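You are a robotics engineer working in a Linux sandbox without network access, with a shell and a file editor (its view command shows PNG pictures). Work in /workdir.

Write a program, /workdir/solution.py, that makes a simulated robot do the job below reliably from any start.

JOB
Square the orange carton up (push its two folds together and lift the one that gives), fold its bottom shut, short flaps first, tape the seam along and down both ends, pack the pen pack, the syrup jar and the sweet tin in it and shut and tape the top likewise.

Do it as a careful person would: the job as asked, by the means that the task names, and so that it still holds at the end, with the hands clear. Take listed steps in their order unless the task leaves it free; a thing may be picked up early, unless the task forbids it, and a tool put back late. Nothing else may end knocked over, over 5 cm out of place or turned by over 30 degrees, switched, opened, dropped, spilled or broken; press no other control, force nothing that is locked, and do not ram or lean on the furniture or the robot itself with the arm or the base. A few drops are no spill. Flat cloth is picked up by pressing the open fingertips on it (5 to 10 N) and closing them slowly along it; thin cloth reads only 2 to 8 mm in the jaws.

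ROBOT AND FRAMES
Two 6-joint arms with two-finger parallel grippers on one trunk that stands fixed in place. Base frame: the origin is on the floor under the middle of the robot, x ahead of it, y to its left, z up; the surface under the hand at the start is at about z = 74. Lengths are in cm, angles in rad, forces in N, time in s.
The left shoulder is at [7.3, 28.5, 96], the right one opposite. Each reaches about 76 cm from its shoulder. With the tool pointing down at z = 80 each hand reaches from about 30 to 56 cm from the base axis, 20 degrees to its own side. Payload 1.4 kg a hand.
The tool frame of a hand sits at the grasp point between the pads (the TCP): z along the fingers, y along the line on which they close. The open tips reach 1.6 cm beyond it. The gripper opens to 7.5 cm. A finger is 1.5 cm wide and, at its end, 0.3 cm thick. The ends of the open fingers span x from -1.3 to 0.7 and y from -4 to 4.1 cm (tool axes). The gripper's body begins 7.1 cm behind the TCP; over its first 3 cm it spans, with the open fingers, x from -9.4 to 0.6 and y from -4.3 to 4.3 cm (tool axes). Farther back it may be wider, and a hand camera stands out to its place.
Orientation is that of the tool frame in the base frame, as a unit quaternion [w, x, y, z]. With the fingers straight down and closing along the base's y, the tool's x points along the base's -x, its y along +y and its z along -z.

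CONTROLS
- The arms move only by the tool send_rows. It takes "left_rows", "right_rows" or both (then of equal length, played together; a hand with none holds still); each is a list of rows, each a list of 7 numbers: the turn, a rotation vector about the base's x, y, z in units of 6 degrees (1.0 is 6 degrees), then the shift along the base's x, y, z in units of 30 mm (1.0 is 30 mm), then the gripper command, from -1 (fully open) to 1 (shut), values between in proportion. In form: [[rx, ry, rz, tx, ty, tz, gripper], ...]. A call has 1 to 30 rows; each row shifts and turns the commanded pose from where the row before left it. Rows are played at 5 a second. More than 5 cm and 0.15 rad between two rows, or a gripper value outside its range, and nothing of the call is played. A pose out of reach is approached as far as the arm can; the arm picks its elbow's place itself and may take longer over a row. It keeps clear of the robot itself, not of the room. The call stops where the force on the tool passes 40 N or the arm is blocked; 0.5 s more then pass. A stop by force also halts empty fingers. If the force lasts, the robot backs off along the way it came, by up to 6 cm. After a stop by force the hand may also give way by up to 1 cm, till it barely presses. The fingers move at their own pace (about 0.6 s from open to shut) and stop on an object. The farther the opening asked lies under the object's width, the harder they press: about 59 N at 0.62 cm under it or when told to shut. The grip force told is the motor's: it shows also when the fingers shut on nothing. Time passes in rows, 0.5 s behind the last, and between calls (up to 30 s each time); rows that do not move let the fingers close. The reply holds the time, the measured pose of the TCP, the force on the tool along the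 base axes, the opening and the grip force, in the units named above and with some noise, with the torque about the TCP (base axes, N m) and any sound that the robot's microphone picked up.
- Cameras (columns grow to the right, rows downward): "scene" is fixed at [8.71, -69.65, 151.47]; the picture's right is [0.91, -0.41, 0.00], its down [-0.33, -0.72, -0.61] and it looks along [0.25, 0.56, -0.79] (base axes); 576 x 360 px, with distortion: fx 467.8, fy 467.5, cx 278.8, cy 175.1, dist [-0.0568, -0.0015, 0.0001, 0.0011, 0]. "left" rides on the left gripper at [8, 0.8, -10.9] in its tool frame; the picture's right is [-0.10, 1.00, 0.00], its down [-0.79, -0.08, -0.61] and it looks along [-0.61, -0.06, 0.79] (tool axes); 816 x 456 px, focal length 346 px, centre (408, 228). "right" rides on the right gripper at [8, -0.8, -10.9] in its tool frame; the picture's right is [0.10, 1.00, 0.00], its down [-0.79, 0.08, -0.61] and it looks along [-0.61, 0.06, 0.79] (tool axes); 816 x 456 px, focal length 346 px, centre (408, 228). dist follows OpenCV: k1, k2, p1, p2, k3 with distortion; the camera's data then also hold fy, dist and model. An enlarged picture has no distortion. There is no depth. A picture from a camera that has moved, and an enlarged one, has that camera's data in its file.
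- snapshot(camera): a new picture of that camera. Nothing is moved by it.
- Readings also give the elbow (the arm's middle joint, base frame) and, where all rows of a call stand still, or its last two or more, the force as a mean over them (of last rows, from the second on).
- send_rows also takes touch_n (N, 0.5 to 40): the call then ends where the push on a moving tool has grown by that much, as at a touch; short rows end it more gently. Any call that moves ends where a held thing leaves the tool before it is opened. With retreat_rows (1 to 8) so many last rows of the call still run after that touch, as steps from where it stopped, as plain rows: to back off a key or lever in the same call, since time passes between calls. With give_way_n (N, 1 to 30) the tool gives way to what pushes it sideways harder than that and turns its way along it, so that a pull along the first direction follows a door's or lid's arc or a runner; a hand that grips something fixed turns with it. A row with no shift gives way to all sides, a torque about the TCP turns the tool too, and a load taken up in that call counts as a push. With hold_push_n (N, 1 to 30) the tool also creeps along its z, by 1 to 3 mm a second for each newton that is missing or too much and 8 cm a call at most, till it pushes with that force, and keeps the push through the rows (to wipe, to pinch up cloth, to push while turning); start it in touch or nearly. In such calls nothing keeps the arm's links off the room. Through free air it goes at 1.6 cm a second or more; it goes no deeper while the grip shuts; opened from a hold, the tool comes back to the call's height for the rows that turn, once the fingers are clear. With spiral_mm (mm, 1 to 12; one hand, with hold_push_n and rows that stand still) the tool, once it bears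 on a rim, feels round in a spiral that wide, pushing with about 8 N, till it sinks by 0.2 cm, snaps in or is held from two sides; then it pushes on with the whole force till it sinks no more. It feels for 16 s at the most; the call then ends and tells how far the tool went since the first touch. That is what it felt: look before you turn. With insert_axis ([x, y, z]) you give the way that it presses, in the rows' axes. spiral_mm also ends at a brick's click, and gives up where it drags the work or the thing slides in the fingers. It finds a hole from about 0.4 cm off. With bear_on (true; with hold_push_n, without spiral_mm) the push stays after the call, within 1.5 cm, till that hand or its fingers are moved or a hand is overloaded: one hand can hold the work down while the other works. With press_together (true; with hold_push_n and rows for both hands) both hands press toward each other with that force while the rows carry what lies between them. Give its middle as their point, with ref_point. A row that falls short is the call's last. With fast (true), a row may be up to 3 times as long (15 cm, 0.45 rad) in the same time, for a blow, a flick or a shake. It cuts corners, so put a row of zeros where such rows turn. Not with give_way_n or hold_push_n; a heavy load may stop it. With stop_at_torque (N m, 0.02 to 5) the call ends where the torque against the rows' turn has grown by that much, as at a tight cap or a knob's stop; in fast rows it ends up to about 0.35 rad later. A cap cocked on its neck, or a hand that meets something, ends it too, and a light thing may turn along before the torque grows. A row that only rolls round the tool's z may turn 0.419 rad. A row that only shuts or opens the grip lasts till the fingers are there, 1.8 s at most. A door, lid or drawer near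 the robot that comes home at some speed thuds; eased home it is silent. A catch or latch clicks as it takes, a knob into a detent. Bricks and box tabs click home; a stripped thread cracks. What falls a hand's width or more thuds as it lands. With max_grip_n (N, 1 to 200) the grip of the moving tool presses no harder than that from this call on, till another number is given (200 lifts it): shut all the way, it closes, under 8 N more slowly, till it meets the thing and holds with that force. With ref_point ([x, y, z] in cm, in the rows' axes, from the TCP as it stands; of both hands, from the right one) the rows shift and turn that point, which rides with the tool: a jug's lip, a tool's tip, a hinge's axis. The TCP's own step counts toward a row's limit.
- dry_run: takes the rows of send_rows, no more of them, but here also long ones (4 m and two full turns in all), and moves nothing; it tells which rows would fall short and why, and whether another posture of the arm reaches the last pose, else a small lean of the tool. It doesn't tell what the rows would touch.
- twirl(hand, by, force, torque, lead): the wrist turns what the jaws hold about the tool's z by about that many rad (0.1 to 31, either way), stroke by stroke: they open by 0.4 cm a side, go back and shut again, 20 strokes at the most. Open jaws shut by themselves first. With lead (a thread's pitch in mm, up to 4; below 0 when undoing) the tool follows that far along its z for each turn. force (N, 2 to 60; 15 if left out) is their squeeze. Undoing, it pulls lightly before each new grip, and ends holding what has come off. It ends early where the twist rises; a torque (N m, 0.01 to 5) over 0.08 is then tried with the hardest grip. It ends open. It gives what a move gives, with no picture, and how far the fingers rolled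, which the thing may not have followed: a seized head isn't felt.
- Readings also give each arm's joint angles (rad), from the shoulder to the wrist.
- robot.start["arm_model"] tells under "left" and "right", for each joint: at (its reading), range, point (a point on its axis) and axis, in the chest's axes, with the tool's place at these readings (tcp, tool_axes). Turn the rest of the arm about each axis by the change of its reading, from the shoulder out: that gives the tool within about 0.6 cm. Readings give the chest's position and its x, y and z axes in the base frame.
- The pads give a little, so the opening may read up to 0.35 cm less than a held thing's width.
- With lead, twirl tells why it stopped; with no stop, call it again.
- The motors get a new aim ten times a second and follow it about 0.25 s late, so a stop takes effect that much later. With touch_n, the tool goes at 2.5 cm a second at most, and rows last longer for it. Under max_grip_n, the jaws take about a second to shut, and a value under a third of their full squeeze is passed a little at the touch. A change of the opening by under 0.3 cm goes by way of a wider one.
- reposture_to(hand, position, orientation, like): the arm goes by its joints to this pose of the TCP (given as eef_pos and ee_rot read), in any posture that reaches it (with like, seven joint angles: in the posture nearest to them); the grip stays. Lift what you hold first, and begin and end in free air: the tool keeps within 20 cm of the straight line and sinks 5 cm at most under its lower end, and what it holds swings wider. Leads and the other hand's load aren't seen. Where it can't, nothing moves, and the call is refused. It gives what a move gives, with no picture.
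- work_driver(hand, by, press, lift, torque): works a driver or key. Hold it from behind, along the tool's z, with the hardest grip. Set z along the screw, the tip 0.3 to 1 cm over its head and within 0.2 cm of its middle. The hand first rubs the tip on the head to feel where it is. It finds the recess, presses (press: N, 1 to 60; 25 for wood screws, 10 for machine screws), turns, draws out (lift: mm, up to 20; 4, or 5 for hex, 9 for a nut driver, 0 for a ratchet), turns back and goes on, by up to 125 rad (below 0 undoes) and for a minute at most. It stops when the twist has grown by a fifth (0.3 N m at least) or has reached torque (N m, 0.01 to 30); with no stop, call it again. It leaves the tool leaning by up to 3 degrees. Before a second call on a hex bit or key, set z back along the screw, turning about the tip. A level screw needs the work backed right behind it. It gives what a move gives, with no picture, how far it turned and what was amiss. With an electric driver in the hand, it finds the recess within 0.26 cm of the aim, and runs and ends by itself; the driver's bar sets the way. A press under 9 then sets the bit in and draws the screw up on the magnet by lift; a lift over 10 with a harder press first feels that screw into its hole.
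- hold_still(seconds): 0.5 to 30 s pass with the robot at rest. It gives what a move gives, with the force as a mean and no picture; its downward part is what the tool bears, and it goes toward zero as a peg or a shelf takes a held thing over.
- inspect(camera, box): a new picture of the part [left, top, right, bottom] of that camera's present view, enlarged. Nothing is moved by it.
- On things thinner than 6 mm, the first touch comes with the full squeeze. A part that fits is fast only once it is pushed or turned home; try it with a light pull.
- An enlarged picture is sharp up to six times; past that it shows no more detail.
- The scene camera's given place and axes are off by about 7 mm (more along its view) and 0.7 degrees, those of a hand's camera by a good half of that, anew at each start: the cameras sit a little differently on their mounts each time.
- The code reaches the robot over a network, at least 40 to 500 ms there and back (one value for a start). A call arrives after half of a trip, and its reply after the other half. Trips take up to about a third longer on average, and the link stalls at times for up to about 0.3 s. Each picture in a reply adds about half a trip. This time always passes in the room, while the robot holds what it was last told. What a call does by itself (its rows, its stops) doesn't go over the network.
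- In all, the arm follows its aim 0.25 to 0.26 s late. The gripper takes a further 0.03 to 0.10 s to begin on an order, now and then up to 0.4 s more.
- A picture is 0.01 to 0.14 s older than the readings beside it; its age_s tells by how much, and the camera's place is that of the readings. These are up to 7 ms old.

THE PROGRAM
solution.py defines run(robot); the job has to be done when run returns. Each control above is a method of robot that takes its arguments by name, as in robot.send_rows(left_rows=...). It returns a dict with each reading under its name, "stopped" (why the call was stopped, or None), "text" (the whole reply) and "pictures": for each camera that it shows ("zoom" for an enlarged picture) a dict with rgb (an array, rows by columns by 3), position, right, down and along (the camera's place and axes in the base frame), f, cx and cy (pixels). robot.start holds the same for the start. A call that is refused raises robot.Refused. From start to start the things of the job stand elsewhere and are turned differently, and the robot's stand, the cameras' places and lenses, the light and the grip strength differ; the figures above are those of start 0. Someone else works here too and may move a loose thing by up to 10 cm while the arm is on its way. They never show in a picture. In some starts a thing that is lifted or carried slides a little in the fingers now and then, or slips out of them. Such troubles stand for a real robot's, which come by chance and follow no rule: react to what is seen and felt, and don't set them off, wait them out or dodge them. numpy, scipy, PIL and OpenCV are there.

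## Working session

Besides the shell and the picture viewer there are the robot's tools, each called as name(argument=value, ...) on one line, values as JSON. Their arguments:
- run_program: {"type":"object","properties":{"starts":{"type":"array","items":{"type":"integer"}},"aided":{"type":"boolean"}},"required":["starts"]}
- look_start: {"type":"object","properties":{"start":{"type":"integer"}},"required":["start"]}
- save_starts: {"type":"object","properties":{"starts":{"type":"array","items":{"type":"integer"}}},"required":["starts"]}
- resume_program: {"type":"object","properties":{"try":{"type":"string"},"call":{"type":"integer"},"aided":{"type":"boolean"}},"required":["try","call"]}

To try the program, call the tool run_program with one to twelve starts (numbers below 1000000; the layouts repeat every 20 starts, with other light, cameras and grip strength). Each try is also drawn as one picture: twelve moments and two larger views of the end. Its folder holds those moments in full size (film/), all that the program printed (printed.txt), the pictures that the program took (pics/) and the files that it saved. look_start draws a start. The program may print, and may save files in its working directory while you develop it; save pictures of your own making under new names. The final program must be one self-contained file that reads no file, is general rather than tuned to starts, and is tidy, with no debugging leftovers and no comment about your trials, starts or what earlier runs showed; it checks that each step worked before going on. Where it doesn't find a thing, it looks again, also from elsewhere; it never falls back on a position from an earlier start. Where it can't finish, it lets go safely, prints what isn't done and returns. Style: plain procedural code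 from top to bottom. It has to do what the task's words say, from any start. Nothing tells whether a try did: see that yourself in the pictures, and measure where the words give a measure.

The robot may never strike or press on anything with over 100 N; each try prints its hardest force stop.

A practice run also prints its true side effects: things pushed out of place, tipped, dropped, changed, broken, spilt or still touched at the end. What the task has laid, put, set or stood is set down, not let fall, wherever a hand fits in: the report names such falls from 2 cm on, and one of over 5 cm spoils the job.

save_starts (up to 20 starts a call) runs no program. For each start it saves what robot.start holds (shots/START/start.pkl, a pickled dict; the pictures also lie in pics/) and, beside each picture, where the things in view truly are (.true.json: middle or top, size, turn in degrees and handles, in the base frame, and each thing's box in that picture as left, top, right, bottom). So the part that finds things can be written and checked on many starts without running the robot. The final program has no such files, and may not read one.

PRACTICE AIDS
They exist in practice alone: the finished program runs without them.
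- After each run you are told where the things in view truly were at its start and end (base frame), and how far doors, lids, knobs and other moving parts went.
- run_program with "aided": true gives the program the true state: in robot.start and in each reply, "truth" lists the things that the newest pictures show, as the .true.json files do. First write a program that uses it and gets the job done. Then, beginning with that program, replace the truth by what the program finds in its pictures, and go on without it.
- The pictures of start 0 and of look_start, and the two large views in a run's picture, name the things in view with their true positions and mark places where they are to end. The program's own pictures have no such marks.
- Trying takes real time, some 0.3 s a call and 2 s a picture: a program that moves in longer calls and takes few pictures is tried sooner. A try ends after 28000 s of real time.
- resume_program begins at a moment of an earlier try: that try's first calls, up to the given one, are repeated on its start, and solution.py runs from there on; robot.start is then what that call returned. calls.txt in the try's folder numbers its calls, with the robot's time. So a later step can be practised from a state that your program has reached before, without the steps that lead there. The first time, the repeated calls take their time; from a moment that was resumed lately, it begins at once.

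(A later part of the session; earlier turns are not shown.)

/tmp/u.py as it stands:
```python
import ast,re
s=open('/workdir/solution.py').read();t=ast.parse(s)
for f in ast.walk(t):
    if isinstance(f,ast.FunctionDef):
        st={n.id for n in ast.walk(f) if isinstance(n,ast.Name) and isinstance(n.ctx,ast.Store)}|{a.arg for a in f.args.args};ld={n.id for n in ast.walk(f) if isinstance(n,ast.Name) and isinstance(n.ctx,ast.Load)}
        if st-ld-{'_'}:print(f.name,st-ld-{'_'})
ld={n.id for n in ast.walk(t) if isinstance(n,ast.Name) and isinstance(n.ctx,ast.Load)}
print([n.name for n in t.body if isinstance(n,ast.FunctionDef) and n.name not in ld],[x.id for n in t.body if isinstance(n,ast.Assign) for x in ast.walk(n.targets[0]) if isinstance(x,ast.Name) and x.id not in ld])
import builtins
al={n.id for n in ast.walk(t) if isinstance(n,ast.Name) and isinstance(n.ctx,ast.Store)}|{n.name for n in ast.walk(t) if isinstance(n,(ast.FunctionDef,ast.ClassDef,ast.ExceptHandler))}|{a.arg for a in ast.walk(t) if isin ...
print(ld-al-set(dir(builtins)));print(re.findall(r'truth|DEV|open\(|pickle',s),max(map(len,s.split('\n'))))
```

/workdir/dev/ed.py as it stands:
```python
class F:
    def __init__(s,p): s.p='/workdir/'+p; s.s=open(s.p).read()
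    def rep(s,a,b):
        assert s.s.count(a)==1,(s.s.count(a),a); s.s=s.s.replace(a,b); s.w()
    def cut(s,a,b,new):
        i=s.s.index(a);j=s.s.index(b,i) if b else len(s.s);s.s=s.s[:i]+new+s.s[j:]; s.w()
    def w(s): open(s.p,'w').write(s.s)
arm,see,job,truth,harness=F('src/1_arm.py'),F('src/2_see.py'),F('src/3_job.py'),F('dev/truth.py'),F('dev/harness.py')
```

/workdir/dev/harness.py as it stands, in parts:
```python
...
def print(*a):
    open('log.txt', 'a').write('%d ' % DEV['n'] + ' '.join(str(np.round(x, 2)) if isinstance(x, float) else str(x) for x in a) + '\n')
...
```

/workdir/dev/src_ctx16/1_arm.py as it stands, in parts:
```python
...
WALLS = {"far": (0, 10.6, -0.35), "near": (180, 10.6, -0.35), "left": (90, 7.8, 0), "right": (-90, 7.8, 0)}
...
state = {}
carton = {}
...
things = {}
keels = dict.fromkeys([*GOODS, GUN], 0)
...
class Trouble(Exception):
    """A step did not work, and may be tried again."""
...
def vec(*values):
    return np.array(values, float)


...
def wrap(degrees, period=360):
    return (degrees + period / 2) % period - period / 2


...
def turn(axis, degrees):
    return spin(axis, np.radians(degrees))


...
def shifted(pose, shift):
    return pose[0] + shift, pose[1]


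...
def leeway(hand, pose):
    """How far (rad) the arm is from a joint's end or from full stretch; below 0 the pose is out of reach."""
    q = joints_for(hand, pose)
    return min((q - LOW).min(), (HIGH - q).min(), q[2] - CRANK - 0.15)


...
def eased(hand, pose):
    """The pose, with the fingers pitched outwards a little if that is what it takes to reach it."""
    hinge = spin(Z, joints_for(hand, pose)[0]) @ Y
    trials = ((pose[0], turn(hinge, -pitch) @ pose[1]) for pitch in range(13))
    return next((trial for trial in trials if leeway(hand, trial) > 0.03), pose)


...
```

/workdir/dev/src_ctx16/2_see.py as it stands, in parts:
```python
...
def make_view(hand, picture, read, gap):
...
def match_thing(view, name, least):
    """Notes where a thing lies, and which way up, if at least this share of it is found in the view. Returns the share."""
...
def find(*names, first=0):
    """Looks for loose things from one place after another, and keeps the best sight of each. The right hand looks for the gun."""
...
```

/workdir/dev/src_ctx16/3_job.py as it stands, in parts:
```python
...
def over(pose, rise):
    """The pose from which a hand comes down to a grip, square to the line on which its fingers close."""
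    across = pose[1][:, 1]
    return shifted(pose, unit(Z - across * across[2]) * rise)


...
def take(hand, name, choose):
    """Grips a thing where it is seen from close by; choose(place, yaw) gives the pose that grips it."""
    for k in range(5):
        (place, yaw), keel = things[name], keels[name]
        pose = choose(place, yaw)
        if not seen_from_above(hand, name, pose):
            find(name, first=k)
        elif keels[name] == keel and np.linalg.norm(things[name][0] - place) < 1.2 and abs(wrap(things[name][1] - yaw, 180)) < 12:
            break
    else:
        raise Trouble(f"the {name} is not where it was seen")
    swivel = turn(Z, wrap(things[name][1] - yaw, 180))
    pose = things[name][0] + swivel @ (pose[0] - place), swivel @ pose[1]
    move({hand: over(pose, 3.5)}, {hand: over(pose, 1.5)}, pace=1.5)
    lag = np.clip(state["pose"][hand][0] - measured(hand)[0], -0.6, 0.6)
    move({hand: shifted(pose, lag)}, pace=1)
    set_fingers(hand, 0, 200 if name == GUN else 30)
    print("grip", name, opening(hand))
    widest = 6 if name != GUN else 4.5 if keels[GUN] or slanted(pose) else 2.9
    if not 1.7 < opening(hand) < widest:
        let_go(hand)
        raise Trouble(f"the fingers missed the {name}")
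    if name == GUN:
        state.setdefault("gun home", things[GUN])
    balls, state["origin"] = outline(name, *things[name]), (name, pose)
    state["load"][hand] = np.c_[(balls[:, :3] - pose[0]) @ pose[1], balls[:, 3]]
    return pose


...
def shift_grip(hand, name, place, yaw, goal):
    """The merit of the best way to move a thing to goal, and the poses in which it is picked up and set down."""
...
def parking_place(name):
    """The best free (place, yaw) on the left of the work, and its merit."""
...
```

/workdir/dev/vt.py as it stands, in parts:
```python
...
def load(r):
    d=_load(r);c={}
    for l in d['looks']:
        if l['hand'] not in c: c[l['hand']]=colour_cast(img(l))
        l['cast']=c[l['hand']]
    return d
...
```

View /workdir/v/a.png

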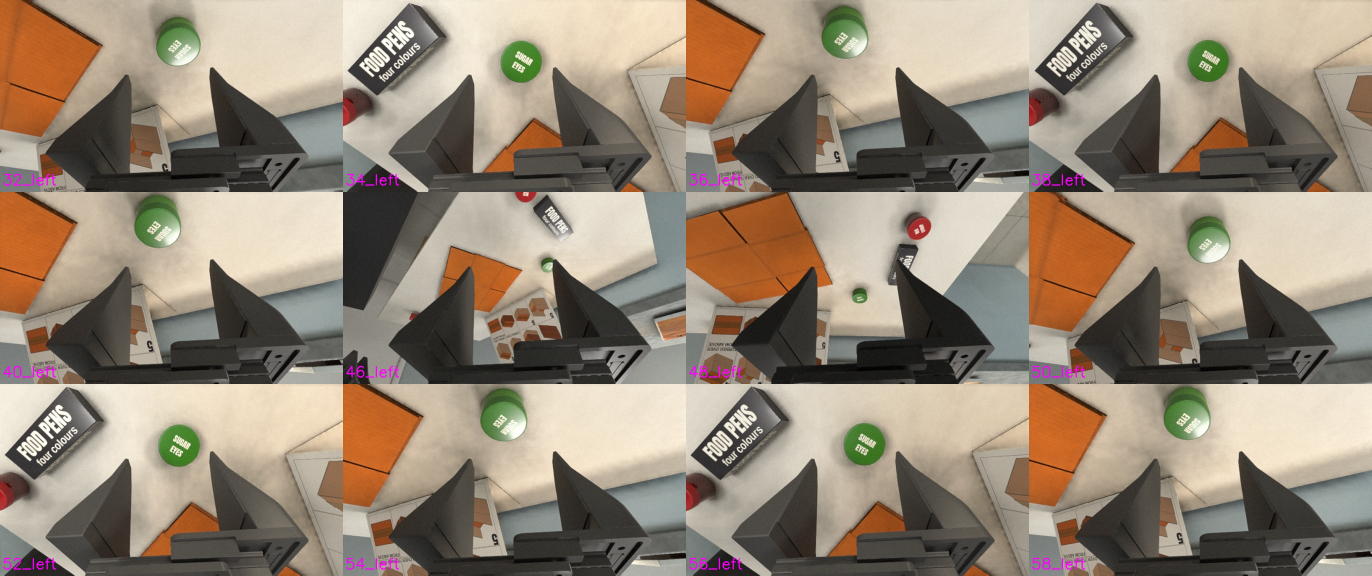

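```bash
cd /workdir && cat src/2_see.py; cat dev/snap.py; cat vt.py dev/vt.py 2>/dev/null
```

```text
# ---------------------------------------------------------------- matching models to pictures

# The robot's own open fingers in the left camera's picture.
FINGERS = np.array([(135, 370), (312, 175), (325, 175), (338, 215), (338, 345), (505, 345), (484, 185), (500, 160), (545, 205), (655, 295),
                    (715, 370), (715, 456), (135, 456)])
# Middle and half width of the hue, and the least saturation.
COLOURS = {"orange": (26, 14, 0.48), "buff": (30, 14, 0.32), "red": (358, 11, 0.3), "green": (115, 35, 0.25)}
# How far a hand may be turned about its TCP (degrees) and shifted from where it is read, in the tool's axes.
HAND_ERROR = vec(2.5, 2.5, 2.5, 0.7, 0.7, 0.7)


def ramp(value, low, high):
    return np.clip((value - low) / (high - low), 0, 1)


def colour_maps(rgb):
    """How well each pixel has each colour, from 0 to 1; its hue and saturation; and whether it is part of some light print."""
    hue, saturation, value = cv2.split(cv2.cvtColor(cv2.GaussianBlur(np.float32(rgb), (0, 0), 0.8), cv2.COLOR_RGB2HSV))
    maps = {colour: ramp(np.abs(wrap(hue - middle)), width + 4, width - 2) * ramp(saturation, pale - 0.12, pale + 0.12)
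            for colour, (middle, width, pale) in COLOURS.items()}
    dark = ramp(value / (cv2.morphologyEx(value, cv2.MORPH_CLOSE, np.ones((161, 161))) + 1), 0.62, 0.35) * ramp(saturation, 0.55, 0.4)
    return {**maps, "hue": hue, "saturation": saturation, "black": cv2.morphologyEx(dark, cv2.MORPH_CLOSE, np.ones((11, 11))),
            "print": value > 1.3 * cv2.morphologyEx(value, cv2.MORPH_OPEN, np.ones((11, 11))) + 10}


def colour_cast(rgb):
    """The tint of the palest quarter of a picture, leaving out what is overexposed."""
    pixels = rgb[rgb.max(axis=2) < 250]
    white = np.median(pixels[pixels.min(axis=1) >= np.percentile(pixels.min(axis=1), 75)], axis=0) + 1
    return white / white.mean()


def remounted(view):
    """The true place of a hand's camera on its mount, from where the open fingertips stay dark in all its pictures."""
    position, axes = view["pose"]
    tips, seen = position + np.array([(0.6, -3.9, TIP), (0.6, 3.9, TIP)]) @ axes.T, []
    expected = project(view, tips)
    for left, top in np.int32(expected) - 28:
        patch = state["brightest"][view["hand"]][top:top + 56, left:left + 56]
        rows, columns = np.nonzero(patch < np.percentile(patch, (5, 50)).mean())
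        seen.append((left + columns[:15].mean(), top + rows[0]) if len(rows) else (0, 0))
    slopes = np.array([(project(view, tips + way) - expected).ravel() for way in axes.T * 0.1]).T * 10
    shift, misfit = np.linalg.lstsq(slopes, (seen - expected).ravel(), rcond=None)[:2]
    return view["mount"] - shift * (np.linalg.norm(shift) < 1.3 and misfit[0] < 6)


def make_view(hand, picture, read, gap):
    hidden = cv2.fillPoly(np.zeros(picture["rgb"].shape[:2], np.uint8), [FINGERS], 1)
    hidden = cv2.dilate(hidden, np.ones((17, 17 + int(35 * abs(OPEN - gap)))))[:, ::SIDE[hand]]
    state["brightest"][hand] = np.maximum(state["brightest"][hand], picture["rgb"].max(axis=2) * (gap > OPEN - 0.06))
    cast = state["cast"].setdefault(hand, colour_cast(picture["rgb"]))
    view = {**picture, **colour_maps(picture["rgb"] / cast), "hand": hand, "pose": as_true(hand, read), "free": hidden == 0, "error": np.zeros(6),
            "mount": (picture["position"] - read[0]) @ read[1], "frame": read[1].T @ np.column_stack([picture[key] for key in ("right", "down", "along")])}
    return {**view, "mount": remounted(view)}


def look(hand):
    picture = call("snapshot", camera=hand)["pictures"][hand]
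    return make_view(hand, picture, reading(hand), opening(hand))


def project(view, points, error=None):
    """The pixels of points, allowing for the error of the hand that carries the camera."""
    position, axes = view["pose"]
    error = view["error"] if error is None else error
    local = (((points - position) @ axes - error[3:]) @ rotmat(np.radians(error[:3])) - view["mount"]) @ view["frame"]
    return local[..., :2] / np.maximum(local[..., 2:], 1) * view["f"] + (view["cx"], view["cy"])


def sample(image, pixels):
    return cv2.remap(np.float32(image), np.float32(pixels), None, cv2.INTER_LINEAR)


def slab(middle, *edges):
    """The corners of a box with these three edges."""
    return middle + np.array(list(itertools.product((-0.5, 0.5), repeat=3))) @ np.array(edges)


def drum(middle, radius, bottom, top):
    return np.array([middle + heading(way) * radius + Z * z for way in range(0, 360, 20) for z in (bottom, top)])


def silhouette(size, parts):
    mask = np.zeros(size, np.uint8)
    for corners in parts:
        cv2.fillConvexPoly(mask, cv2.convexHull(np.int32(corners * 16)), 1, shift=4)
    return mask


def edge_misses(view, colour, corners, starts, reach):
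    """Points on the outline of a projected model, as weights of its corners; their normals; and how far out the colour ends at each."""
    weights, normals = [np.zeros(len(corners))], [X[:2]]
    for first, last in zip(starts, starts[1:]):
        hull = first + cv2.convexHull(np.float32(corners[first:last]), returnPoints=False)[:, 0]
        for a, b in zip(hull, np.roll(hull, -1)):
            side = corners[b] - corners[a]
            count = min(int(np.linalg.norm(side) / 6 + 0.6), 60)
            for share in (np.arange(count) + 0.5) / max(count, 1):
                weights.append(np.bincount([a, b], [1 - share, share], len(corners)))
                normals.append(unit(vec(side[1], -side[0])))
    weights, normals, offsets = np.array(weights), np.array(normals), np.arange(-reach - 4, reach + 5)
    lines = (weights @ corners)[:, None] + normals[:, None] * offsets[None, :, None]
    inside = cv2.morphologyEx(silhouette(view["free"].shape, np.split(corners, starts[1:-1])), cv2.MORPH_CLOSE, np.ones((5, 5)))
    free = cv2.erode(np.uint8(sample(view["free"], lines) > 0.99), np.ones((1, 7)))
    keep = (sample(inside, lines)[:, reach + 6] < 0.5) & (free[:, reach + 4] > 0)
    steps = cv2.filter2D(sample(view[colour], lines), -1, np.float32([[1, 1, 2, 2, 0, -2, -2, -1, -1]]) / 6) * free
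    best = offsets[np.argmax(steps * (1 - 0.5 * np.abs(offsets) / reach), axis=1)]
    near = np.maximum(steps, 0) ** 3 * (np.abs(offsets - best[:, None]) <= 2)
    misses = np.where(near.max(axis=1) > 0.25 ** 3, near @ offsets / (near.sum(axis=1) + 1e-9) + 0.8, 999)
    return weights[keep], normals[keep], misses[keep]


def fit(views, colour, shape, guess, spread, slack=1.0):
    """Lays the outline of a model on the edges of its colour, changing its values and the errors of the hands by no more than it must.

    The values are x, y, yaw and the arguments of shape, which gives the model's parts.
    Returns a score for comparing fits, the share of the visible outline that matches, the values and the errors.
    """
    def corners(values):
        return np.vstack(shape(*values[3:])) @ turn(Z, values[2]).T + vec(*values[:2], TABLE)

    size, starts = len(guess), np.cumsum([0] + [len(part) for part in shape(*guess[3:])])
    prior = np.concatenate([guess] + [view["error"] for view in views])
    values, spreads = prior, np.concatenate([spread] + [HAND_ERROR * slack] * len(views))
    for reach in (40, 40, 25, 25, 15, 10, 6, 4):
        nudged = [values, *(values + np.eye(len(values)) * 0.01)]
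        points = [corners(v[:size]) for v in nudged[:size + 1]]
        points += points[:1] * (len(values) - size)
        rows, wanted, hits = [np.diag(1 / spreads)], [(prior - values) / spreads], []
        for k, view in enumerate(views):
            drawn = np.array([project(view, p, v[size + 6 * k:][:6]) for v, p in zip(nudged, points)])
            weights, normals, misses = edge_misses(view, colour, drawn[0], starts, reach)
            trust = (misses < 999) / (1 + (misses * 2.5 / reach) ** 2) / (1.5 + reach / 5)
            rows.append(np.einsum("psk,sk,s->sp", weights @ (drawn[1:] - drawn[0]) * 100, normals, trust))
            wanted.append(misses * trust)
            hits.extend(np.abs(misses) < 2.5)
            view["drawn"] = weights @ drawn[0], misses
        values = values + np.linalg.lstsq(np.vstack(rows), np.concatenate(wanted), rcond=None)[0]
    share = sum(hits) / (len(hits) + 3)
    return share * sum(hits) ** 0.4, share, values[:size], values[size:].reshape(-1, 6)


def table_grid(height):
    return np.dstack(np.meshgrid(np.arange(8, 76, 0.5), np.arange(-90, 50, 0.5), TABLE + height))


def likely_places(views, colour, parts, yaws):
    """The few (x, y, yaw) at which a plan of the table, drawn from the views, looks most like the plan of the parts."""
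    grid = table_grid(np.mean([part[:, 2].mean() for part in parts]))
    shown, lacking = (np.max([sample(np.abs(level - view[colour]) * view["free"], project(view, grid)) for view in views], axis=0) for level in (0, 1))
    shown, likeness = shown * (1 - lacking), []
    for yaw in yaws:
        plan = silhouette((101, 101), [(part @ turn(Z, yaw).T)[:, :2] * 2 + 50 for part in parts])
        ring = cv2.dilate(plan, np.ones((11, 11))) - cv2.dilate(plan, np.ones((5, 5)))
        likeness.append(cv2.filter2D(shown - lacking / 2, -1, plan / plan.sum(), borderType=cv2.BORDER_CONSTANT)
                        + cv2.filter2D(lacking / 2 - shown, -1, ring / ring.sum(), borderType=cv2.BORDER_CONSTANT))
    likeness, places = np.array(likeness), []
    for _ in range(3):
        k, *cell = np.unravel_index(likeness.argmax(), likeness.shape)
        places.append(vec(*grid[tuple(cell)][:2], yaws[k]))
        likeness[np.ix_(np.abs(wrap(np.array(yaws) - yaws[k])) < 30)] -= 9 * (np.linalg.norm((grid - places[-1])[..., :2], axis=2) < 6)
    return places


# ---------------------------------------------------------------- finding things

def looking(target, way, dip, distance):
    """The pose in which the hand's camera sees the target between the open fingers, looking towards the heading way and down by dip."""
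    axes = slant(way, 62 - dip, way)
    return target - (heading(way) * cos(dip) - Z * sin(dip)) * distance - axes @ vec(8, 0, -10.9), axes


# The two cameras see the work place from either side, and the right one its far end; the survey poses overlook the whole table.
WATCH = {"left": looking(WORK_PLACE + Z * 84, -55, 36, 47), "right": looking(WORK_PLACE + Z * 85.5, 50, 37, 46)}
FAR_WATCH = {"right": looking(vec(48, -3, 82), 100, 20, 28)}
SURVEYS = [{"left": looking(vec(46, 2, TABLE), -40, 47, 54), "right": looking(vec(44, -32, TABLE), 25, 44, 50)},
           {"left": looking(vec(42, 8, TABLE), 10, 55, 42), "right": looking(vec(42, -70, TABLE), -40, 47, 54)},
           {"left": looking(vec(34, 8, TABLE), 20, 55, 42), "right": looking(vec(38, -58, TABLE), -10, 55, 42)},
           {"left": looking(vec(28, 4, TABLE), -70, 55, 40), "right": looking(vec(28, -58, TABLE), -70, 55, 40)},
           {"left": looking(vec(46, 26, TABLE), -70, 45, 42), "right": looking(vec(40, -38, TABLE), -50, 55, 42)},
           {"left": looking(vec(28, 34, TABLE), -90, 65, 34), "right": looking(vec(40, -46, TABLE), -90, 45, 42)}]
# The share of a thing that has to match for it to be recognised, and for it to be seen plainly.
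RECOGNISED, PLAIN = 0.52, 0.75
# For each good: its colour, its parts from its middle, and the turn after which it looks the same again.
# The jar's glass looks red only when it lies on its side.
MODELS = {"pen pack": ("black", [slab(0, X * 13, Y * 4.5, Z * 2.2)], 180),
          "syrup jar": ("red", [drum(0, 2.4, 1, 1.9), drum(0, 2.1, -1.8, 1)], 10),
          "sweet tin": ("green", [drum(0, 2.6, -1.4, 1.4)], 10)}
# How each good looks in the orange light inside the carton: the middle and half width of its hue, and those of its saturation.
TINTS = {"pen pack": (20, 30, 0.25, 0.3), "syrup jar": (350, 19, 0.8, 0.25), "sweet tin": (100, 50, 0.65, 0.4)}
# The gun's parts, each with its label: the side plate (0), the red handle (1), the red hub (2), the buff roll of tape and roller (3).
GUN_PARTS = [(0, np.array([(x, y, -2.8) for x, y in ((1.9, -1.3), (1.9, 4), (11.7, 4.5), (19.7, -2.6), (19.4, -3.4))])),
             (1, np.vstack([slab(X * -3.1, X * 13, Y * width, Z * height) for width, height in ((2.1, 2.2), (1.1, 3.3))])),
             (2, drum(GUN_ROLL, 3.7, 2.5, 2.6)), (2, drum(GUN_ROLL, 3.7, -2.6, -2.5)),
             (3, drum(GUN_ROLL, 5.3, -2.4, 2.4)), (3, drum(GUN_ROLLER, 1.4, -2.4, 2.4))]


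def carton_parts(posture, shear, flaps):
    """The carton's panels, from its middle on the table and with its seam along x."""
    if posture == "flat":
        return [slab(Z * 0.4, X * 26.2, Y * 35.9 - Z * 0.2, Z * 0.7)]
    standing = posture in RIM
    long, short = (X * 10.68, heading(90 - shear) * 7.68) if standing else (turn(X, shear) @ Z * 10.68, Y * 7.68)
    axis, parts = Z if standing else -X, []
    middle = {"inverted": Z * 13.1, "upright": Z * 5.9, "tube": (long + 0.2) * Z, "on end": vec(3.5, 0, 10.9)}[posture]
    for wall, reach, span in (("far", long, short), ("near", -long, short), ("left", short, long), ("right", -short, long)):
        out = unit(reach - unit(span) * (reach @ unit(span)))
        half = 5.55 + WALLS[wall][2]
        parts.append(slab(middle + reach / 2 + out * 0.09, span * 2 - unit(span) * 0.36, axis * half * 2, reach + out * 0.18))
        for end, angle in ((1, flaps[wall] * standing), (-1, 90 * (posture in ("on end", "upright")))):
            way = axis * end * cos(angle) - out * sin(angle)
            parts.append(slab(middle + reach + axis * end * half + way * 3.78, span * 2 - unit(span) * 0.7, way * 7.55, np.cross(way, unit(span)) * 0.35))
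    return parts


def spot(along, across, height):
    """A point given from the middle of the carton: along its seam, to the left of it, and over the floor."""
    return carton["centre"] + turn(Z, carton["seam"]) @ vec(along, across, height)


def carton_shape(posture):
    return lambda shear, left, right: carton_parts(posture, shear, {**carton, "left": left, "right": right})


def carton_values():
    return vec(*carton["centre"][:2], carton["seam"], carton["shear"], *[45 * max(round(carton[hand] / 45), 0) for hand in HANDS])


def best_fit(views, colour, shape, guesses, spread, slack=1.0):
    return max((fit(views, colour, shape, guess, spread, slack) for guess in guesses), key=lambda match: match[0], default=(0, 0, None, None))


def match_carton(views, postures):
    """Notes the carton's posture, place and form, and the hands' errors, if its outline is found in the views."""
    matches = {}
    for posture in postures:
        known, shape = carton_values(), carton_shape(posture)
        places = likely_places(views, "orange", shape(0, *known[4:]), range(-80, 50, 10))
        guesses = [known] + [np.r_[place, shear, known[4:]] for place, shear in ((places[0], 12), (places[0], -5), (places[1], 0))]
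        matches[posture] = best_fit(views, "orange", shape, guesses, vec(5, 5, 15, 10, 20, 20))
    posture = max(matches, key=lambda posture: matches[posture][0])
    _, share, (x, y, seam, shear, left, right), errors = matches[posture]
    DEV["share"] = " ".join(f"{p[:2]}{m[1]:.2f}" for p, m in matches.items())
    if share >= 0.65:
        carton.update(posture=posture, centre=vec(x, y, 0), seam=seam, shear=shear, left=left, right=right)
        state["sightings"] = 1 if posture == "flat" else state["sightings"] + 1
        for view, error in zip(views, errors):
            view["error"] = error
            calibrate(view["hand"], error[:3] * (share > 0.8) * 1.3 / (state["sightings"] + 0.3))
    return share >= 0.65


def locate_carton(*postures):
    """Finds the carton with both cameras and returns their views; if postures are given, it may be in any of them."""
    for poses in ([SURVEYS[0], WATCH] if carton["posture"] == "flat" else [WATCH, SURVEYS[0]]) * 2:
        settle(poses)
        views = [look(hand) for hand in HANDS]
        if match_carton(views, postures or [carton["posture"]]):
            return views
    raise Defeat("the carton is not to be seen in a posture that can be worked on")


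def aligned(view):
    """The view, with its hand's error put right by the carton if enough of that shows."""
    score, share, _, errors = fit([view], "orange", carton_shape(carton["posture"]), carton_values(), np.full(6, 0.01))
    return {**view, "error": errors[0]} if share > 0.65 and score > 3.5 else view


def sighted(hand, along):
    """Where a hand that is close by sees the middle of the carton's rim at a station: how far along and across from where it is noted.

    The hand's own error drops out of this. The view is returned too.
    """
    view, rim = look(hand), RIM[carton["posture"]]
    _, share, (x, y, seam, *_), (error,) = fit([view], "orange", carton_shape(carton["posture"]), carton_values(), vec(1.5, 1.5, 4, 4, 6, 6), 0.5)
    position, axes = view["pose"]
    seen = vec(x, y, rim) + heading(seam) * along - position - axes @ error[3:]
    offset = (position + seen @ rotmat(axes @ np.radians(error[:3])) - spot(along, 0, rim)) @ turn(Z, carton["seam"])
    print("sight", hand[0], share, offset)
    if share < 0.5:
        return 0, 0, view
    return *offset[:2], {**view, "error": np.r_[error[:3], axes[2] * (axes[2] @ error[3:])]}


def flap_edge(view, end):
    """How far to the left of its noted place a hand sees the fluted edge of the standing long flap on its own side, near one end."""
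    shifts = np.arange(-4, 4, 0.05)
    stations = [(along * end, 7.1) for along in np.arange(3, 9.5, 0.05)]
    brightness = np.log(carton_samples(view, "rgb", stations, 7.8 * SIDE[view["hand"]] + shifts)[..., 0] + 20)
    ripple = np.convolve(np.median(np.abs(brightness[6:] - brightness[:-6]), axis=0), np.ones(7) / 7, "same")
    print("edge", shifts[ripple.argmax()], ripple.max())
    return shifts[ripple.argmax()] * (ripple.max() > 0.2)


def noted(name):
    return [things[name][0] + Z * things[name][1]] if name in things else []


def in_reach(hand, place):
    return np.linalg.norm((place - shoulder(hand))[:2]) < 76


def in_carton(place):
    return carton["posture"] == "upright" and all(np.abs((place - carton["centre"]) @ turn(Z, carton["seam"])) < BULK["upright"])


def size_of(name, keel):
    length, width, height = GOODS[name]
    return (length, height, width) if keel == 90 else (length, width, height)


def fit_good(view, name, keel):
    """A score for comparing fits, the share of a good's outline that is found on the table in the view, and its (x, y, yaw).

    A fit counts for less if most of it is out of sight, if it is plain black without any print, or if it has keeled over.
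    """
    colour, parts, period = MODELS[name]
    parts, period = (parts, 360) if keel == 90 else (parts[:1], period)
    parts = [part @ turn(X, keel).T + Z * size_of(name, keel)[2] / 2 for part in parts]
    fits = [(0, 0, None)]
    for guess in noted(name) + [place for place in likely_places([view], colour, parts, range(0, period, 15)) if in_reach("left", place)]:
        score, share, (x, y, yaw, _), _ = fit([view], colour, lambda scale: [part * scale for part in parts], np.r_[guess, 1], vec(3, 3, 15, 0.015), 0.4)
        corners = np.float32(project(view, np.vstack(parts) @ turn(Z, yaw).T + vec(x, y, TABLE)))
        covered = view["print"][view["free"] & (silhouette(view["free"].shape, [corners]) > 0)]
        shown, printed = len(covered) / cv2.contourArea(cv2.convexHull(corners)), covered.sum() / (len(covered) + 1)
        trust = min(0.5 + shown, 1) * (min(0.5 + 10 * printed, 1) if colour == "black" else 1)
        DEV.setdefault("feat", {})[x] = shown, printed
        if not in_carton(vec(x, y, 0)):
            fits.append((score * trust * (0.85 if keel else 1), share * trust, vec(x, y, wrap(yaw, period))))
    return max(fits, key=lambda match: match[0])


def gun_cover(view, colours, keel, values):
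    """How many pixels the handle, the hub and the tape of a gun at these (x, y, yaw) would cover, and how many of them have the right colour."""
    position, axes = gun_frame(values * (1, 1, 0), values[2], keel)
    eye, labels = (view["position"] - position) @ axes, np.zeros(colours[0].shape, np.uint8)
    for label, corners in sorted(GUN_PARTS, key=lambda part: (round(part[1][:, 2].mean(), 1) * eye[2], -np.linalg.norm(part[1].mean(axis=0) - eye))):
        cv2.fillConvexPoly(labels, cv2.convexHull(np.int32(project(view, position + corners @ axes.T) * 8)), label, shift=4)
    covers = [(labels == label) & view["free"][::2, ::2] for label in (1, 2, 3)]
    return np.array([(np.count_nonzero(cover), np.count_nonzero(cover & colour)) for cover, colour in zip(covers, colours)]).T


def gun_guesses(view, keel):
    """The (x, y, yaw) at which the gun was last noted, and those at which a large red patch would be its handle or its hub."""
    _, _, sizes, patches = cv2.connectedComponentsWithStats(cv2.erode(np.uint8(view["red"] > 0.4), np.ones((5, 5))))
    (position, axes), guesses = gun_frame(Z * -TABLE, 0, keel), noted(GUN)
    for part in position + np.array([X * -3.5, GUN_ROLL]) @ axes.T:
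        grid = table_grid(part[2] + 1.1).reshape(-1, 3)
        points = [grid[np.linalg.norm(project(view, grid) - patch, axis=1).argmin()] for patch in patches[np.argsort(-sizes[:, cv2.CC_STAT_AREA])[1:5]]]
        guesses += [vec(*(point - turn(Z, yaw) @ part)[:2], yaw) for point in points if in_reach("right", point) for yaw in range(0, 360, 12)]
    return guesses


def fit_gun(view, keel):
    """A score for comparing fits, the share of the gun's colours that is found in the view, and its (x, y, yaw)."""
    def misfit(values):
        covered, matching = gun_cover(view, colours, keel, values)
        return (covered * (0.2, 0.15, 0.1) - matching) / np.sqrt(covered + 50) @ (1.2, 1, 0.5)

    colours, simplex = [view[colour][::2, ::2] > 0.4 for colour in ("red", "red", "buff")], np.vstack([np.diag([2, 2, 8]), np.zeros(3)])
    fits = [minimize(misfit, guess, method="Nelder-Mead", options={"initial_simplex": guess + simplex, "xatol": 0.1, "fatol": 2})
            for guess in sorted(gun_guesses(view, keel), key=misfit)[:3]]
    if not fits:
        return 0, 0, None
    best = min(fits, key=lambda match: match.fun)
    covered, matching = gun_cover(view, colours, keel, best.x)
    doubt = covered[0] * vec(0, 0.2, 0.2)
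    score = -best.fun * (0.9 if keel == "nose" else 1)
    return score, min((matching + doubt) / (covered + doubt + 15) + (0, 0.3, 0.4)), vec(*best.x[:2], wrap(best.x[2]))


def match_thing(view, name, least):
    """Notes where a thing lies, and which way up, if at least this share of it is found in the view. Returns the share."""
    rests = [0] + ([90, 180] + ["nose"] * (name == GUN)) * (name in fallen)
    fits = {keel: fit_gun(view, keel) if name == GUN else fit_good(view, name, keel) for keel in rests}
    keel = max(fits, key=lambda keel: fits[keel][0])
    _, share, values = fits[keel]
    DEV["share"] = f"{share:.2f}" + f" k{keel}" * bool(keel); DEV["fits"] = fits
    if share >= least:
        things[name], keels[name] = (values * (1, 1, 0), values[2]), keel
    return share


def look_closely(hand, name):
    return match_thing(look(hand), name, RECOGNISED) >= RECOGNISED


def find(*names, first=0):
    """Looks for loose things from one place after another, and keeps the best sight of each. The right hand looks for the gun."""
    shares = dict.fromkeys(names, 0)
    for enough, poses in itertools.product((PLAIN, RECOGNISED), SURVEYS[first:] + SURVEYS[:first]):
        missing = {name: HANDS[name == GUN] for name in names if shares[name] < enough}
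        settle({hand: poses[hand] for hand in missing.values()})
        views = {hand: aligned(look(hand)) for hand in HANDS if hand in missing.values()}
        for name, hand in missing.items():
            shares[name] = max(shares[name], match_thing(views[hand], name, max(shares[name], RECOGNISED)))
    if min(shares.values()) < RECOGNISED:
        raise Defeat(f"the {min(shares, key=shares.get)} cannot be found")


def carton_samples(view, key, stations, acrosses):
    """One of a view's maps at stations (along the seam, over the shut top), a row for each, and at these distances to the left of the seam."""
    top = RIM[carton["posture"]] + 0.45
    return sample(view[key], project(view, np.array([[spot(along, across, top + rise) for across in acrosses] for along, rise in stations])))


def match_packed(view, name):
    """Whether a good's tint covers enough of the carton's floor in the view; if so, its place there is noted."""
    hue, hue_width, saturation, saturation_width = TINTS[name]
    tint = (np.abs(wrap(view["hue"] - hue)) < hue_width) & (np.abs(view["saturation"] - saturation) < saturation_width)
    alongs, acrosses = np.arange(-10, 10, 0.2), np.arange(-7, 7, 0.2)
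    floor = carton_samples({**view, "tint": tint}, "tint", [(along, -9) for along in alongs], acrosses)
    rows, columns = np.nonzero(cv2.morphologyEx(floor, cv2.MORPH_OPEN, np.ones((3, 3))) > 0.5)
    DEV["share"] = len(rows) * 0.2 ** 2 / np.prod(GOODS[name][:2])
    packed = len(rows) * 0.2 ** 2 > np.prod(GOODS[name][:2]) / 5
    if packed:
        things[name] = spot(np.median(alongs[rows]), np.median(acrosses[columns]), 0), carton["seam"]
    return packed


def roller_seen(view):
    """Where the gun's roller hangs behind the far wall: to the left of the seam, and over the top. Its tape is yellower than the card."""
    rises, acrosses = np.arange(-2, 7, 0.1), np.arange(-8, 8, 0.1)
    hue, orange = (carton_samples(view, key, [(12, rise) for rise in rises], acrosses) for key in ("hue", "orange"))
    tape = (np.abs(hue - np.median(view["hue"][view["orange"] > 0.9]) - 5.5) < 3) * orange * (rises > -0.5)[:, None]
    pattern = np.full((29, 65), -0.5)
    pattern[6:, 8:-8] = 1
    likeness = cv2.filter2D(cv2.morphologyEx(tape, cv2.MORPH_CLOSE, np.ones((9, 1))), -1, pattern / (pattern > 0).sum(), borderType=cv2.BORDER_CONSTANT)
    row, column = np.unravel_index(likeness.argmax(), likeness.shape)
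    DEV["share"] = likeness.max()
    if likeness.max() < 0.25:
        raise Trouble("the gun's roller is not to be seen over the seam")
    return vec(acrosses[column], rises[row] - 0.3)


def tape_shows(view, stations):
    """Whether the seam is yellower or, where the tape shines, paler than the card beside it, at each station."""
    yellower, richer = (np.median(carton_samples(view, key, stations, np.linspace(-1.5, 1.5, 7)), axis=1)
                        - np.median(carton_samples(view, key, stations, (-5.5, -5, -4.5, -4, 4, 4.5, 5, 5.5)), axis=1) for key in ("hue", "saturation"))
    DEV.setdefault("yellower", []).append("".join(str(int(np.clip(round(v), 0, 9))) for v in np.maximum(yellower, 0) - 15 * richer))
    return np.maximum(yellower, 0) - 15 * richer > 2.5


# snap.py cols scale run first_call last_call : the program's pictures between two calls (unaided runs)
from looks import *
import sys,glob,os
d='/workdir/runs/'+sys.argv[3]
ns=[int(l.split()[0]) for l in open(d+'/calls.txt') if 'snapshot' in l]
fs=sorted([f for f in glob.glob(d+'/pics/*.png') if not os.path.basename(f).startswith('000')],key=lambda f:int(os.path.basename(f).split('_')[0]))
assert len(ns)==len(fs);ims=[]
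R=[tuple(map(int,a.split('-'))) for a in sys.argv[4:]]
for n,f in zip(ns,fs):
    if any(a<=n<=b for a,b in R):
        im=cv2.imread(f)[...,::-1].copy();cv2.putText(im,str(n)+f[-9:-4],(5,440),0,1.2,(255,0,255),2);ims.append(im)
grid(ims,int(sys.argv[1]),float(sys.argv[2]))
import sys,os,time;sys.path.insert(0,'/workdir')
exec(open('/workdir/src/1_arm.py').read())
exec(open('/workdir/src/2_see.py').read());exec(open('/workdir/src/3_job.py').read());state.update(gap=dict.fromkeys(HANDS,OPEN),load=dict.fromkeys(HANDS,NO_BALLS))
from looks import *
np.set_printoptions(precision=1,suppress=True,linewidth=200)
def reset(): state.update(sightings=0,keel=0,error={h:np.zeros(6) for h in HANDS},brightest=dict.fromkeys(HANDS,0))
reset();DEV={}
_load=load
def load(r):
    d=_load(r);c={}
    for l in d['looks']:
        if l['hand'] not in c: c[l['hand']]=colour_cast(img(l))
        l['cast']=c[l['hand']]
    return d
def V(l,cal=True):
    state['cast']={l['hand']:1 if os.environ.get('NOWB') else l['cast']}
    if cal and 'cal' in l: joint_errors.update(l['cal'][0]);shoulder_errors.update(l['cal'][1])
    return make_view(l['hand'],{**{k:np.array(v) for k,v in l['pic'].items()},'rgb':img(l)},l['pose'][l['hand']],l['gap'][l['hand']])
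def draw(v):
    im=v['rgb'].copy()
    for p,m in zip(*v.get('drawn',((),()))): cv2.circle(im,tuple(np.int32(p.round()).tolist()),2,(0,255,0) if abs(m)<2.5 else (0,0,255),-1)
    return im
def pairs(run):
    L=load(run)['looks'];return [(L[i-1],l) for i,l in enumerate(L) if 'true' in l]
def true_thing(l,name):
    t=l['truth'][name];c=vec(*t['centre'][:2],0)
    return (c+turn(Z,t['yaw'])@vec(-5.5,-2,0),t['yaw']) if name==GUN else (c,t['yaw'] if name=='pen pack' else 0)
RUNS=[]
for d in sorted(glob.glob('/workdir/runs/*/log.pkl')):
    r=d.split('/')[-2]
    if int(r[:3])>=56 and os.path.getsize(d)>1e6: RUNS.append(r)
```

```bash
cd /workdir && cat > /tmp/e.py <<'E'
from ed import *
job.rep('''            find(name, first=k)
        elif keels[name] == keel and np.linalg.norm(things[name][0] - place) < 1.2 and abs(wrap(things[name][1] - yaw, 180)) < 12:
            break
    else:
        raise Trouble(f"the {name} is not where it was seen")
    swivel = turn(Z, wrap(things[name][1] - yaw, 180))
    pose = things[name][0] + swivel @ (pose[0] - place), swivel @ pose[1]
''', '''            find(name, first=k)
            continue
        swivel = wrap(things[name][1] - yaw, 180)
        pose = things[name][0] + turn(Z, swivel) @ (pose[0] - place), turn(Z, swivel) @ pose[1]
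        # A hand sees a thing a little elsewhere in each of its postures, so the later looks may correct the grip by more.
        allowed = 1 + k if k > 1 and leeway(hand, eased(hand, over(pose, 3.5))) > 0 and leeway(hand, eased(hand, pose)) > 0 else 1.2
        if keels[name] == keel and np.linalg.norm(things[name][0] - place) < allowed and abs(swivel) < 12:
            break
    else:
        raise Trouble(f"the {name} is not where it was seen")
''')
E
./py /tmp/e.py; cat > /tmp/a.py <<'E'
from vt import *
import json
d='/workdir/runs/102_start131'
ns=[int(l.split()[0]) for l in open(d+'/calls.txt') if 'snapshot' in l]
fs=sorted([f for f in glob.glob(d+'/pics/*.png') if not os.path.basename(f).startswith('000')],key=lambda f:int(os.path.basename(f).split('_')[0]))
carton.update(dict.fromkeys(WALLS,0),posture='flat',centre=vec(46,-21,0),seam=18,shear=0); state['cast']={}
things.update({'pen pack':(vec(43.3,20.3,0),0),'syrup jar':(vec(31.3,19.9,0),0),'sweet tin':(vec(56.1,9.8,0),0)})
F=np.column_stack([(-.10,1,0),(-.79,-.08,-.61),(-.61,-.06,.79)]);u,_,vv=np.linalg.svd(F);F=u@vv
for n,f in zip(ns,fs):
    if n in (32,34,36,38,40):
        j=json.load(open(f[:-4]+'.json'))
        if n==32: print(j)
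        pic={k:np.array(v) for k,v in j.items() if not isinstance(v,str)}; pic['rgb']=cv2.imread(f)[...,::-1].copy()
        A=np.column_stack([pic[k] for k in ('right','down','along')])@F.T
        v=make_view('left',pic,(pic['position']-A@vec(8,.8,-10.9),A),7.5)
        old=things['sweet tin']; goal=parking_place('sweet tin')[0]
        m,pose,_=shift_grip('left','sweet tin',*old,goal)
        s=match_thing(v,'sweet tin',.5); p=shifted(pose,things['sweet tin'][0]-old[0])
        print(n,round(s,2),things['sweet tin'][0],round(np.linalg.norm(things['sweet tin'][0]-old[0]),1),A[:,2],pose[1][:,2],round(m,2),[round(leeway('left',eased('left',q)),2) for q in (p,over(p,3.5))])
E
timeout 100 ./py /tmp/a.py;  python3 dev/verify.py 102_start121 102_start124 102_start132 102_start136 102_start137
```

```text
{'position': [45.36, 13.91, 91.81], 'right': [0.4927, 0.8698, 0.0261], 'down': [0.5189, -0.3177, 0.7936], 'along': [0.6986, -0.3775, -0.6079], 'f': 346.4, 'cx': 408.0, 'cy': 228.0, 'age_s': 0.047}
32 0.67 [55.1  9.8 -0. ] 1.0 [ 0.2 -0.1 -1. ] [ 0.3 -0.1 -0.9] 0.86 [np.float64(0.76), np.float64(0.71)]
34 0.95 [56.3 10.4 -0. ] 1.4 [ 0.1  0.2 -1. ] [ 0.2 -0.1 -1. ] 0.91 [np.float64(0.28), np.float64(0.18)]
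36 0.71 [55.1  9.9 -0. ] 1.3 [ 0.3 -0.1 -0.9] [ 0.3 -0.1 -0.9] 0.86 [np.float64(0.76), np.float64(0.72)]
38 0.95 [56.3 10.4 -0. ] 1.3 [ 0.1  0.2 -1. ] [ 0.2 -0.1 -1. ] 0.91 [np.float64(0.28), np.float64(0.18)]
40 0.72 [55.1  9.9  0. ] 1.3 [ 0.4 -0.1 -0.9] [ 0.3 -0.1 -0.9] 0.86 [np.float64(0.76), np.float64(0.72)]
```

View /workdir/v/a.png

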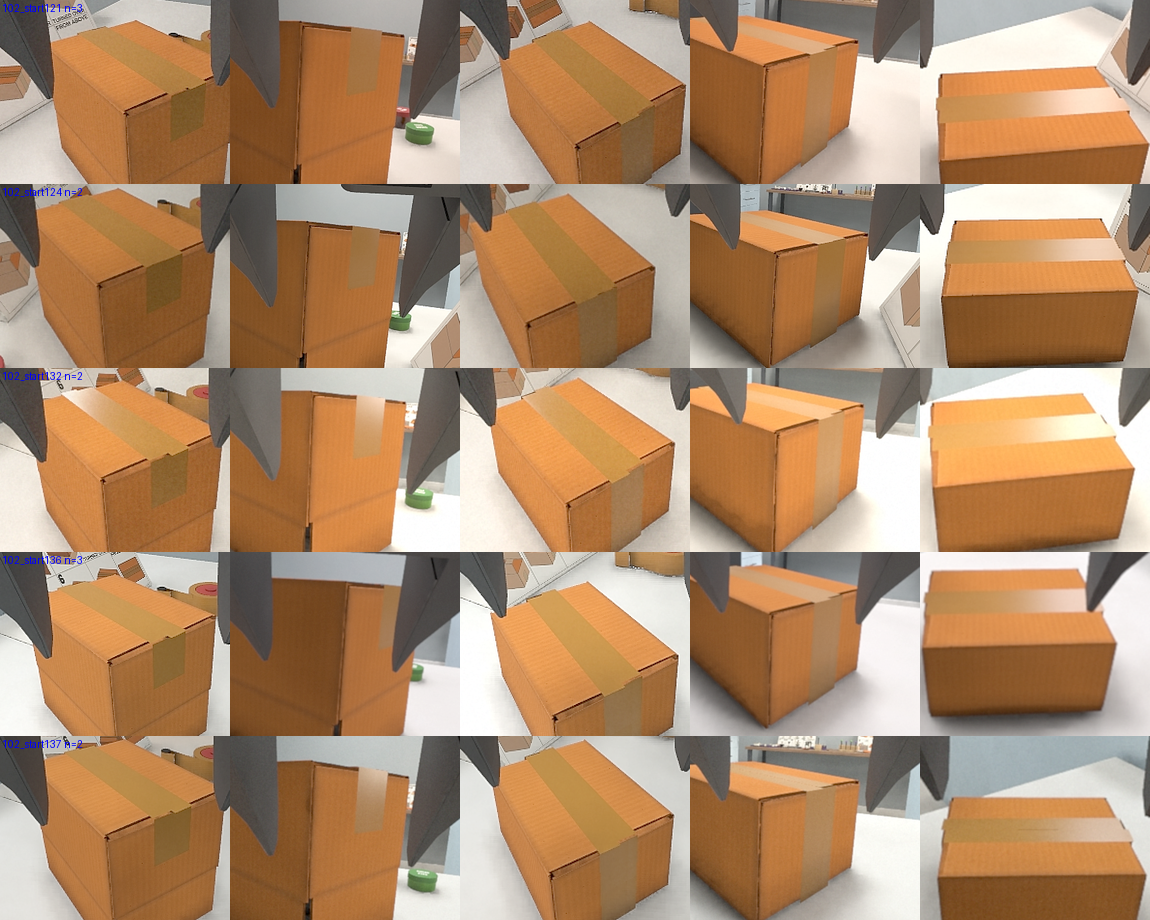

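```bash
cd /workdir && cat > /tmp/e.py <<'E'
from ed import *
job.rep('''        allowed = 1 + k if k > 1 and leeway(hand, eased(hand, over(pose, 3.5))) > 0 and leeway(hand, eased(hand, pose)) > 0 else 1.2
''','''        allowed = max(1.2, k * all(leeway(hand, eased(hand, over(pose, rise))) > 0 for rise in (0, 3.5)))
''')
E
./py /tmp/e.py && ./mkfinal && python3 /tmp/u.py && cp solution.py dev/final_103.py && diff dev/final_102.py solution.py
```

```text
1751 lines
['print(f"Trouble while trying to {what}: {trouble}.")', 'print(f"Stopped because {reason}. Not done: {\', \'.join(what ']
['run'] []
{'itertools', 'suppress', 'minimize', 're', 'cv2', 'np', 'Rotation'}
[] 169
948c948,953
<         elif keels[name] == keel and np.linalg.norm(things[name][0] - place) < 1.2 and abs(wrap(things[name][1] - yaw, 180)) < 12:
---
>             continue
>         swivel = wrap(things[name][1] - yaw, 180)
>         pose = things[name][0] + turn(Z, swivel) @ (pose[0] - place), turn(Z, swivel) @ pose[1]
>         # A hand sees a thing a little elsewhere in each of its postures, so the later looks may correct the grip by more.
>         allowed = max(1.2, k * all(leeway(hand, eased(hand, over(pose, rise))) > 0 for rise in (0, 3.5)))
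>         if keels[name] == keel and np.linalg.norm(things[name][0] - place) < allowed and abs(swivel) < 12:
952,953d956
<     swivel = turn(Z, wrap(things[name][1] - yaw, 180))
<     pose = things[name][0] + swivel @ (pose[0] - place), swivel @ pose[1]
```

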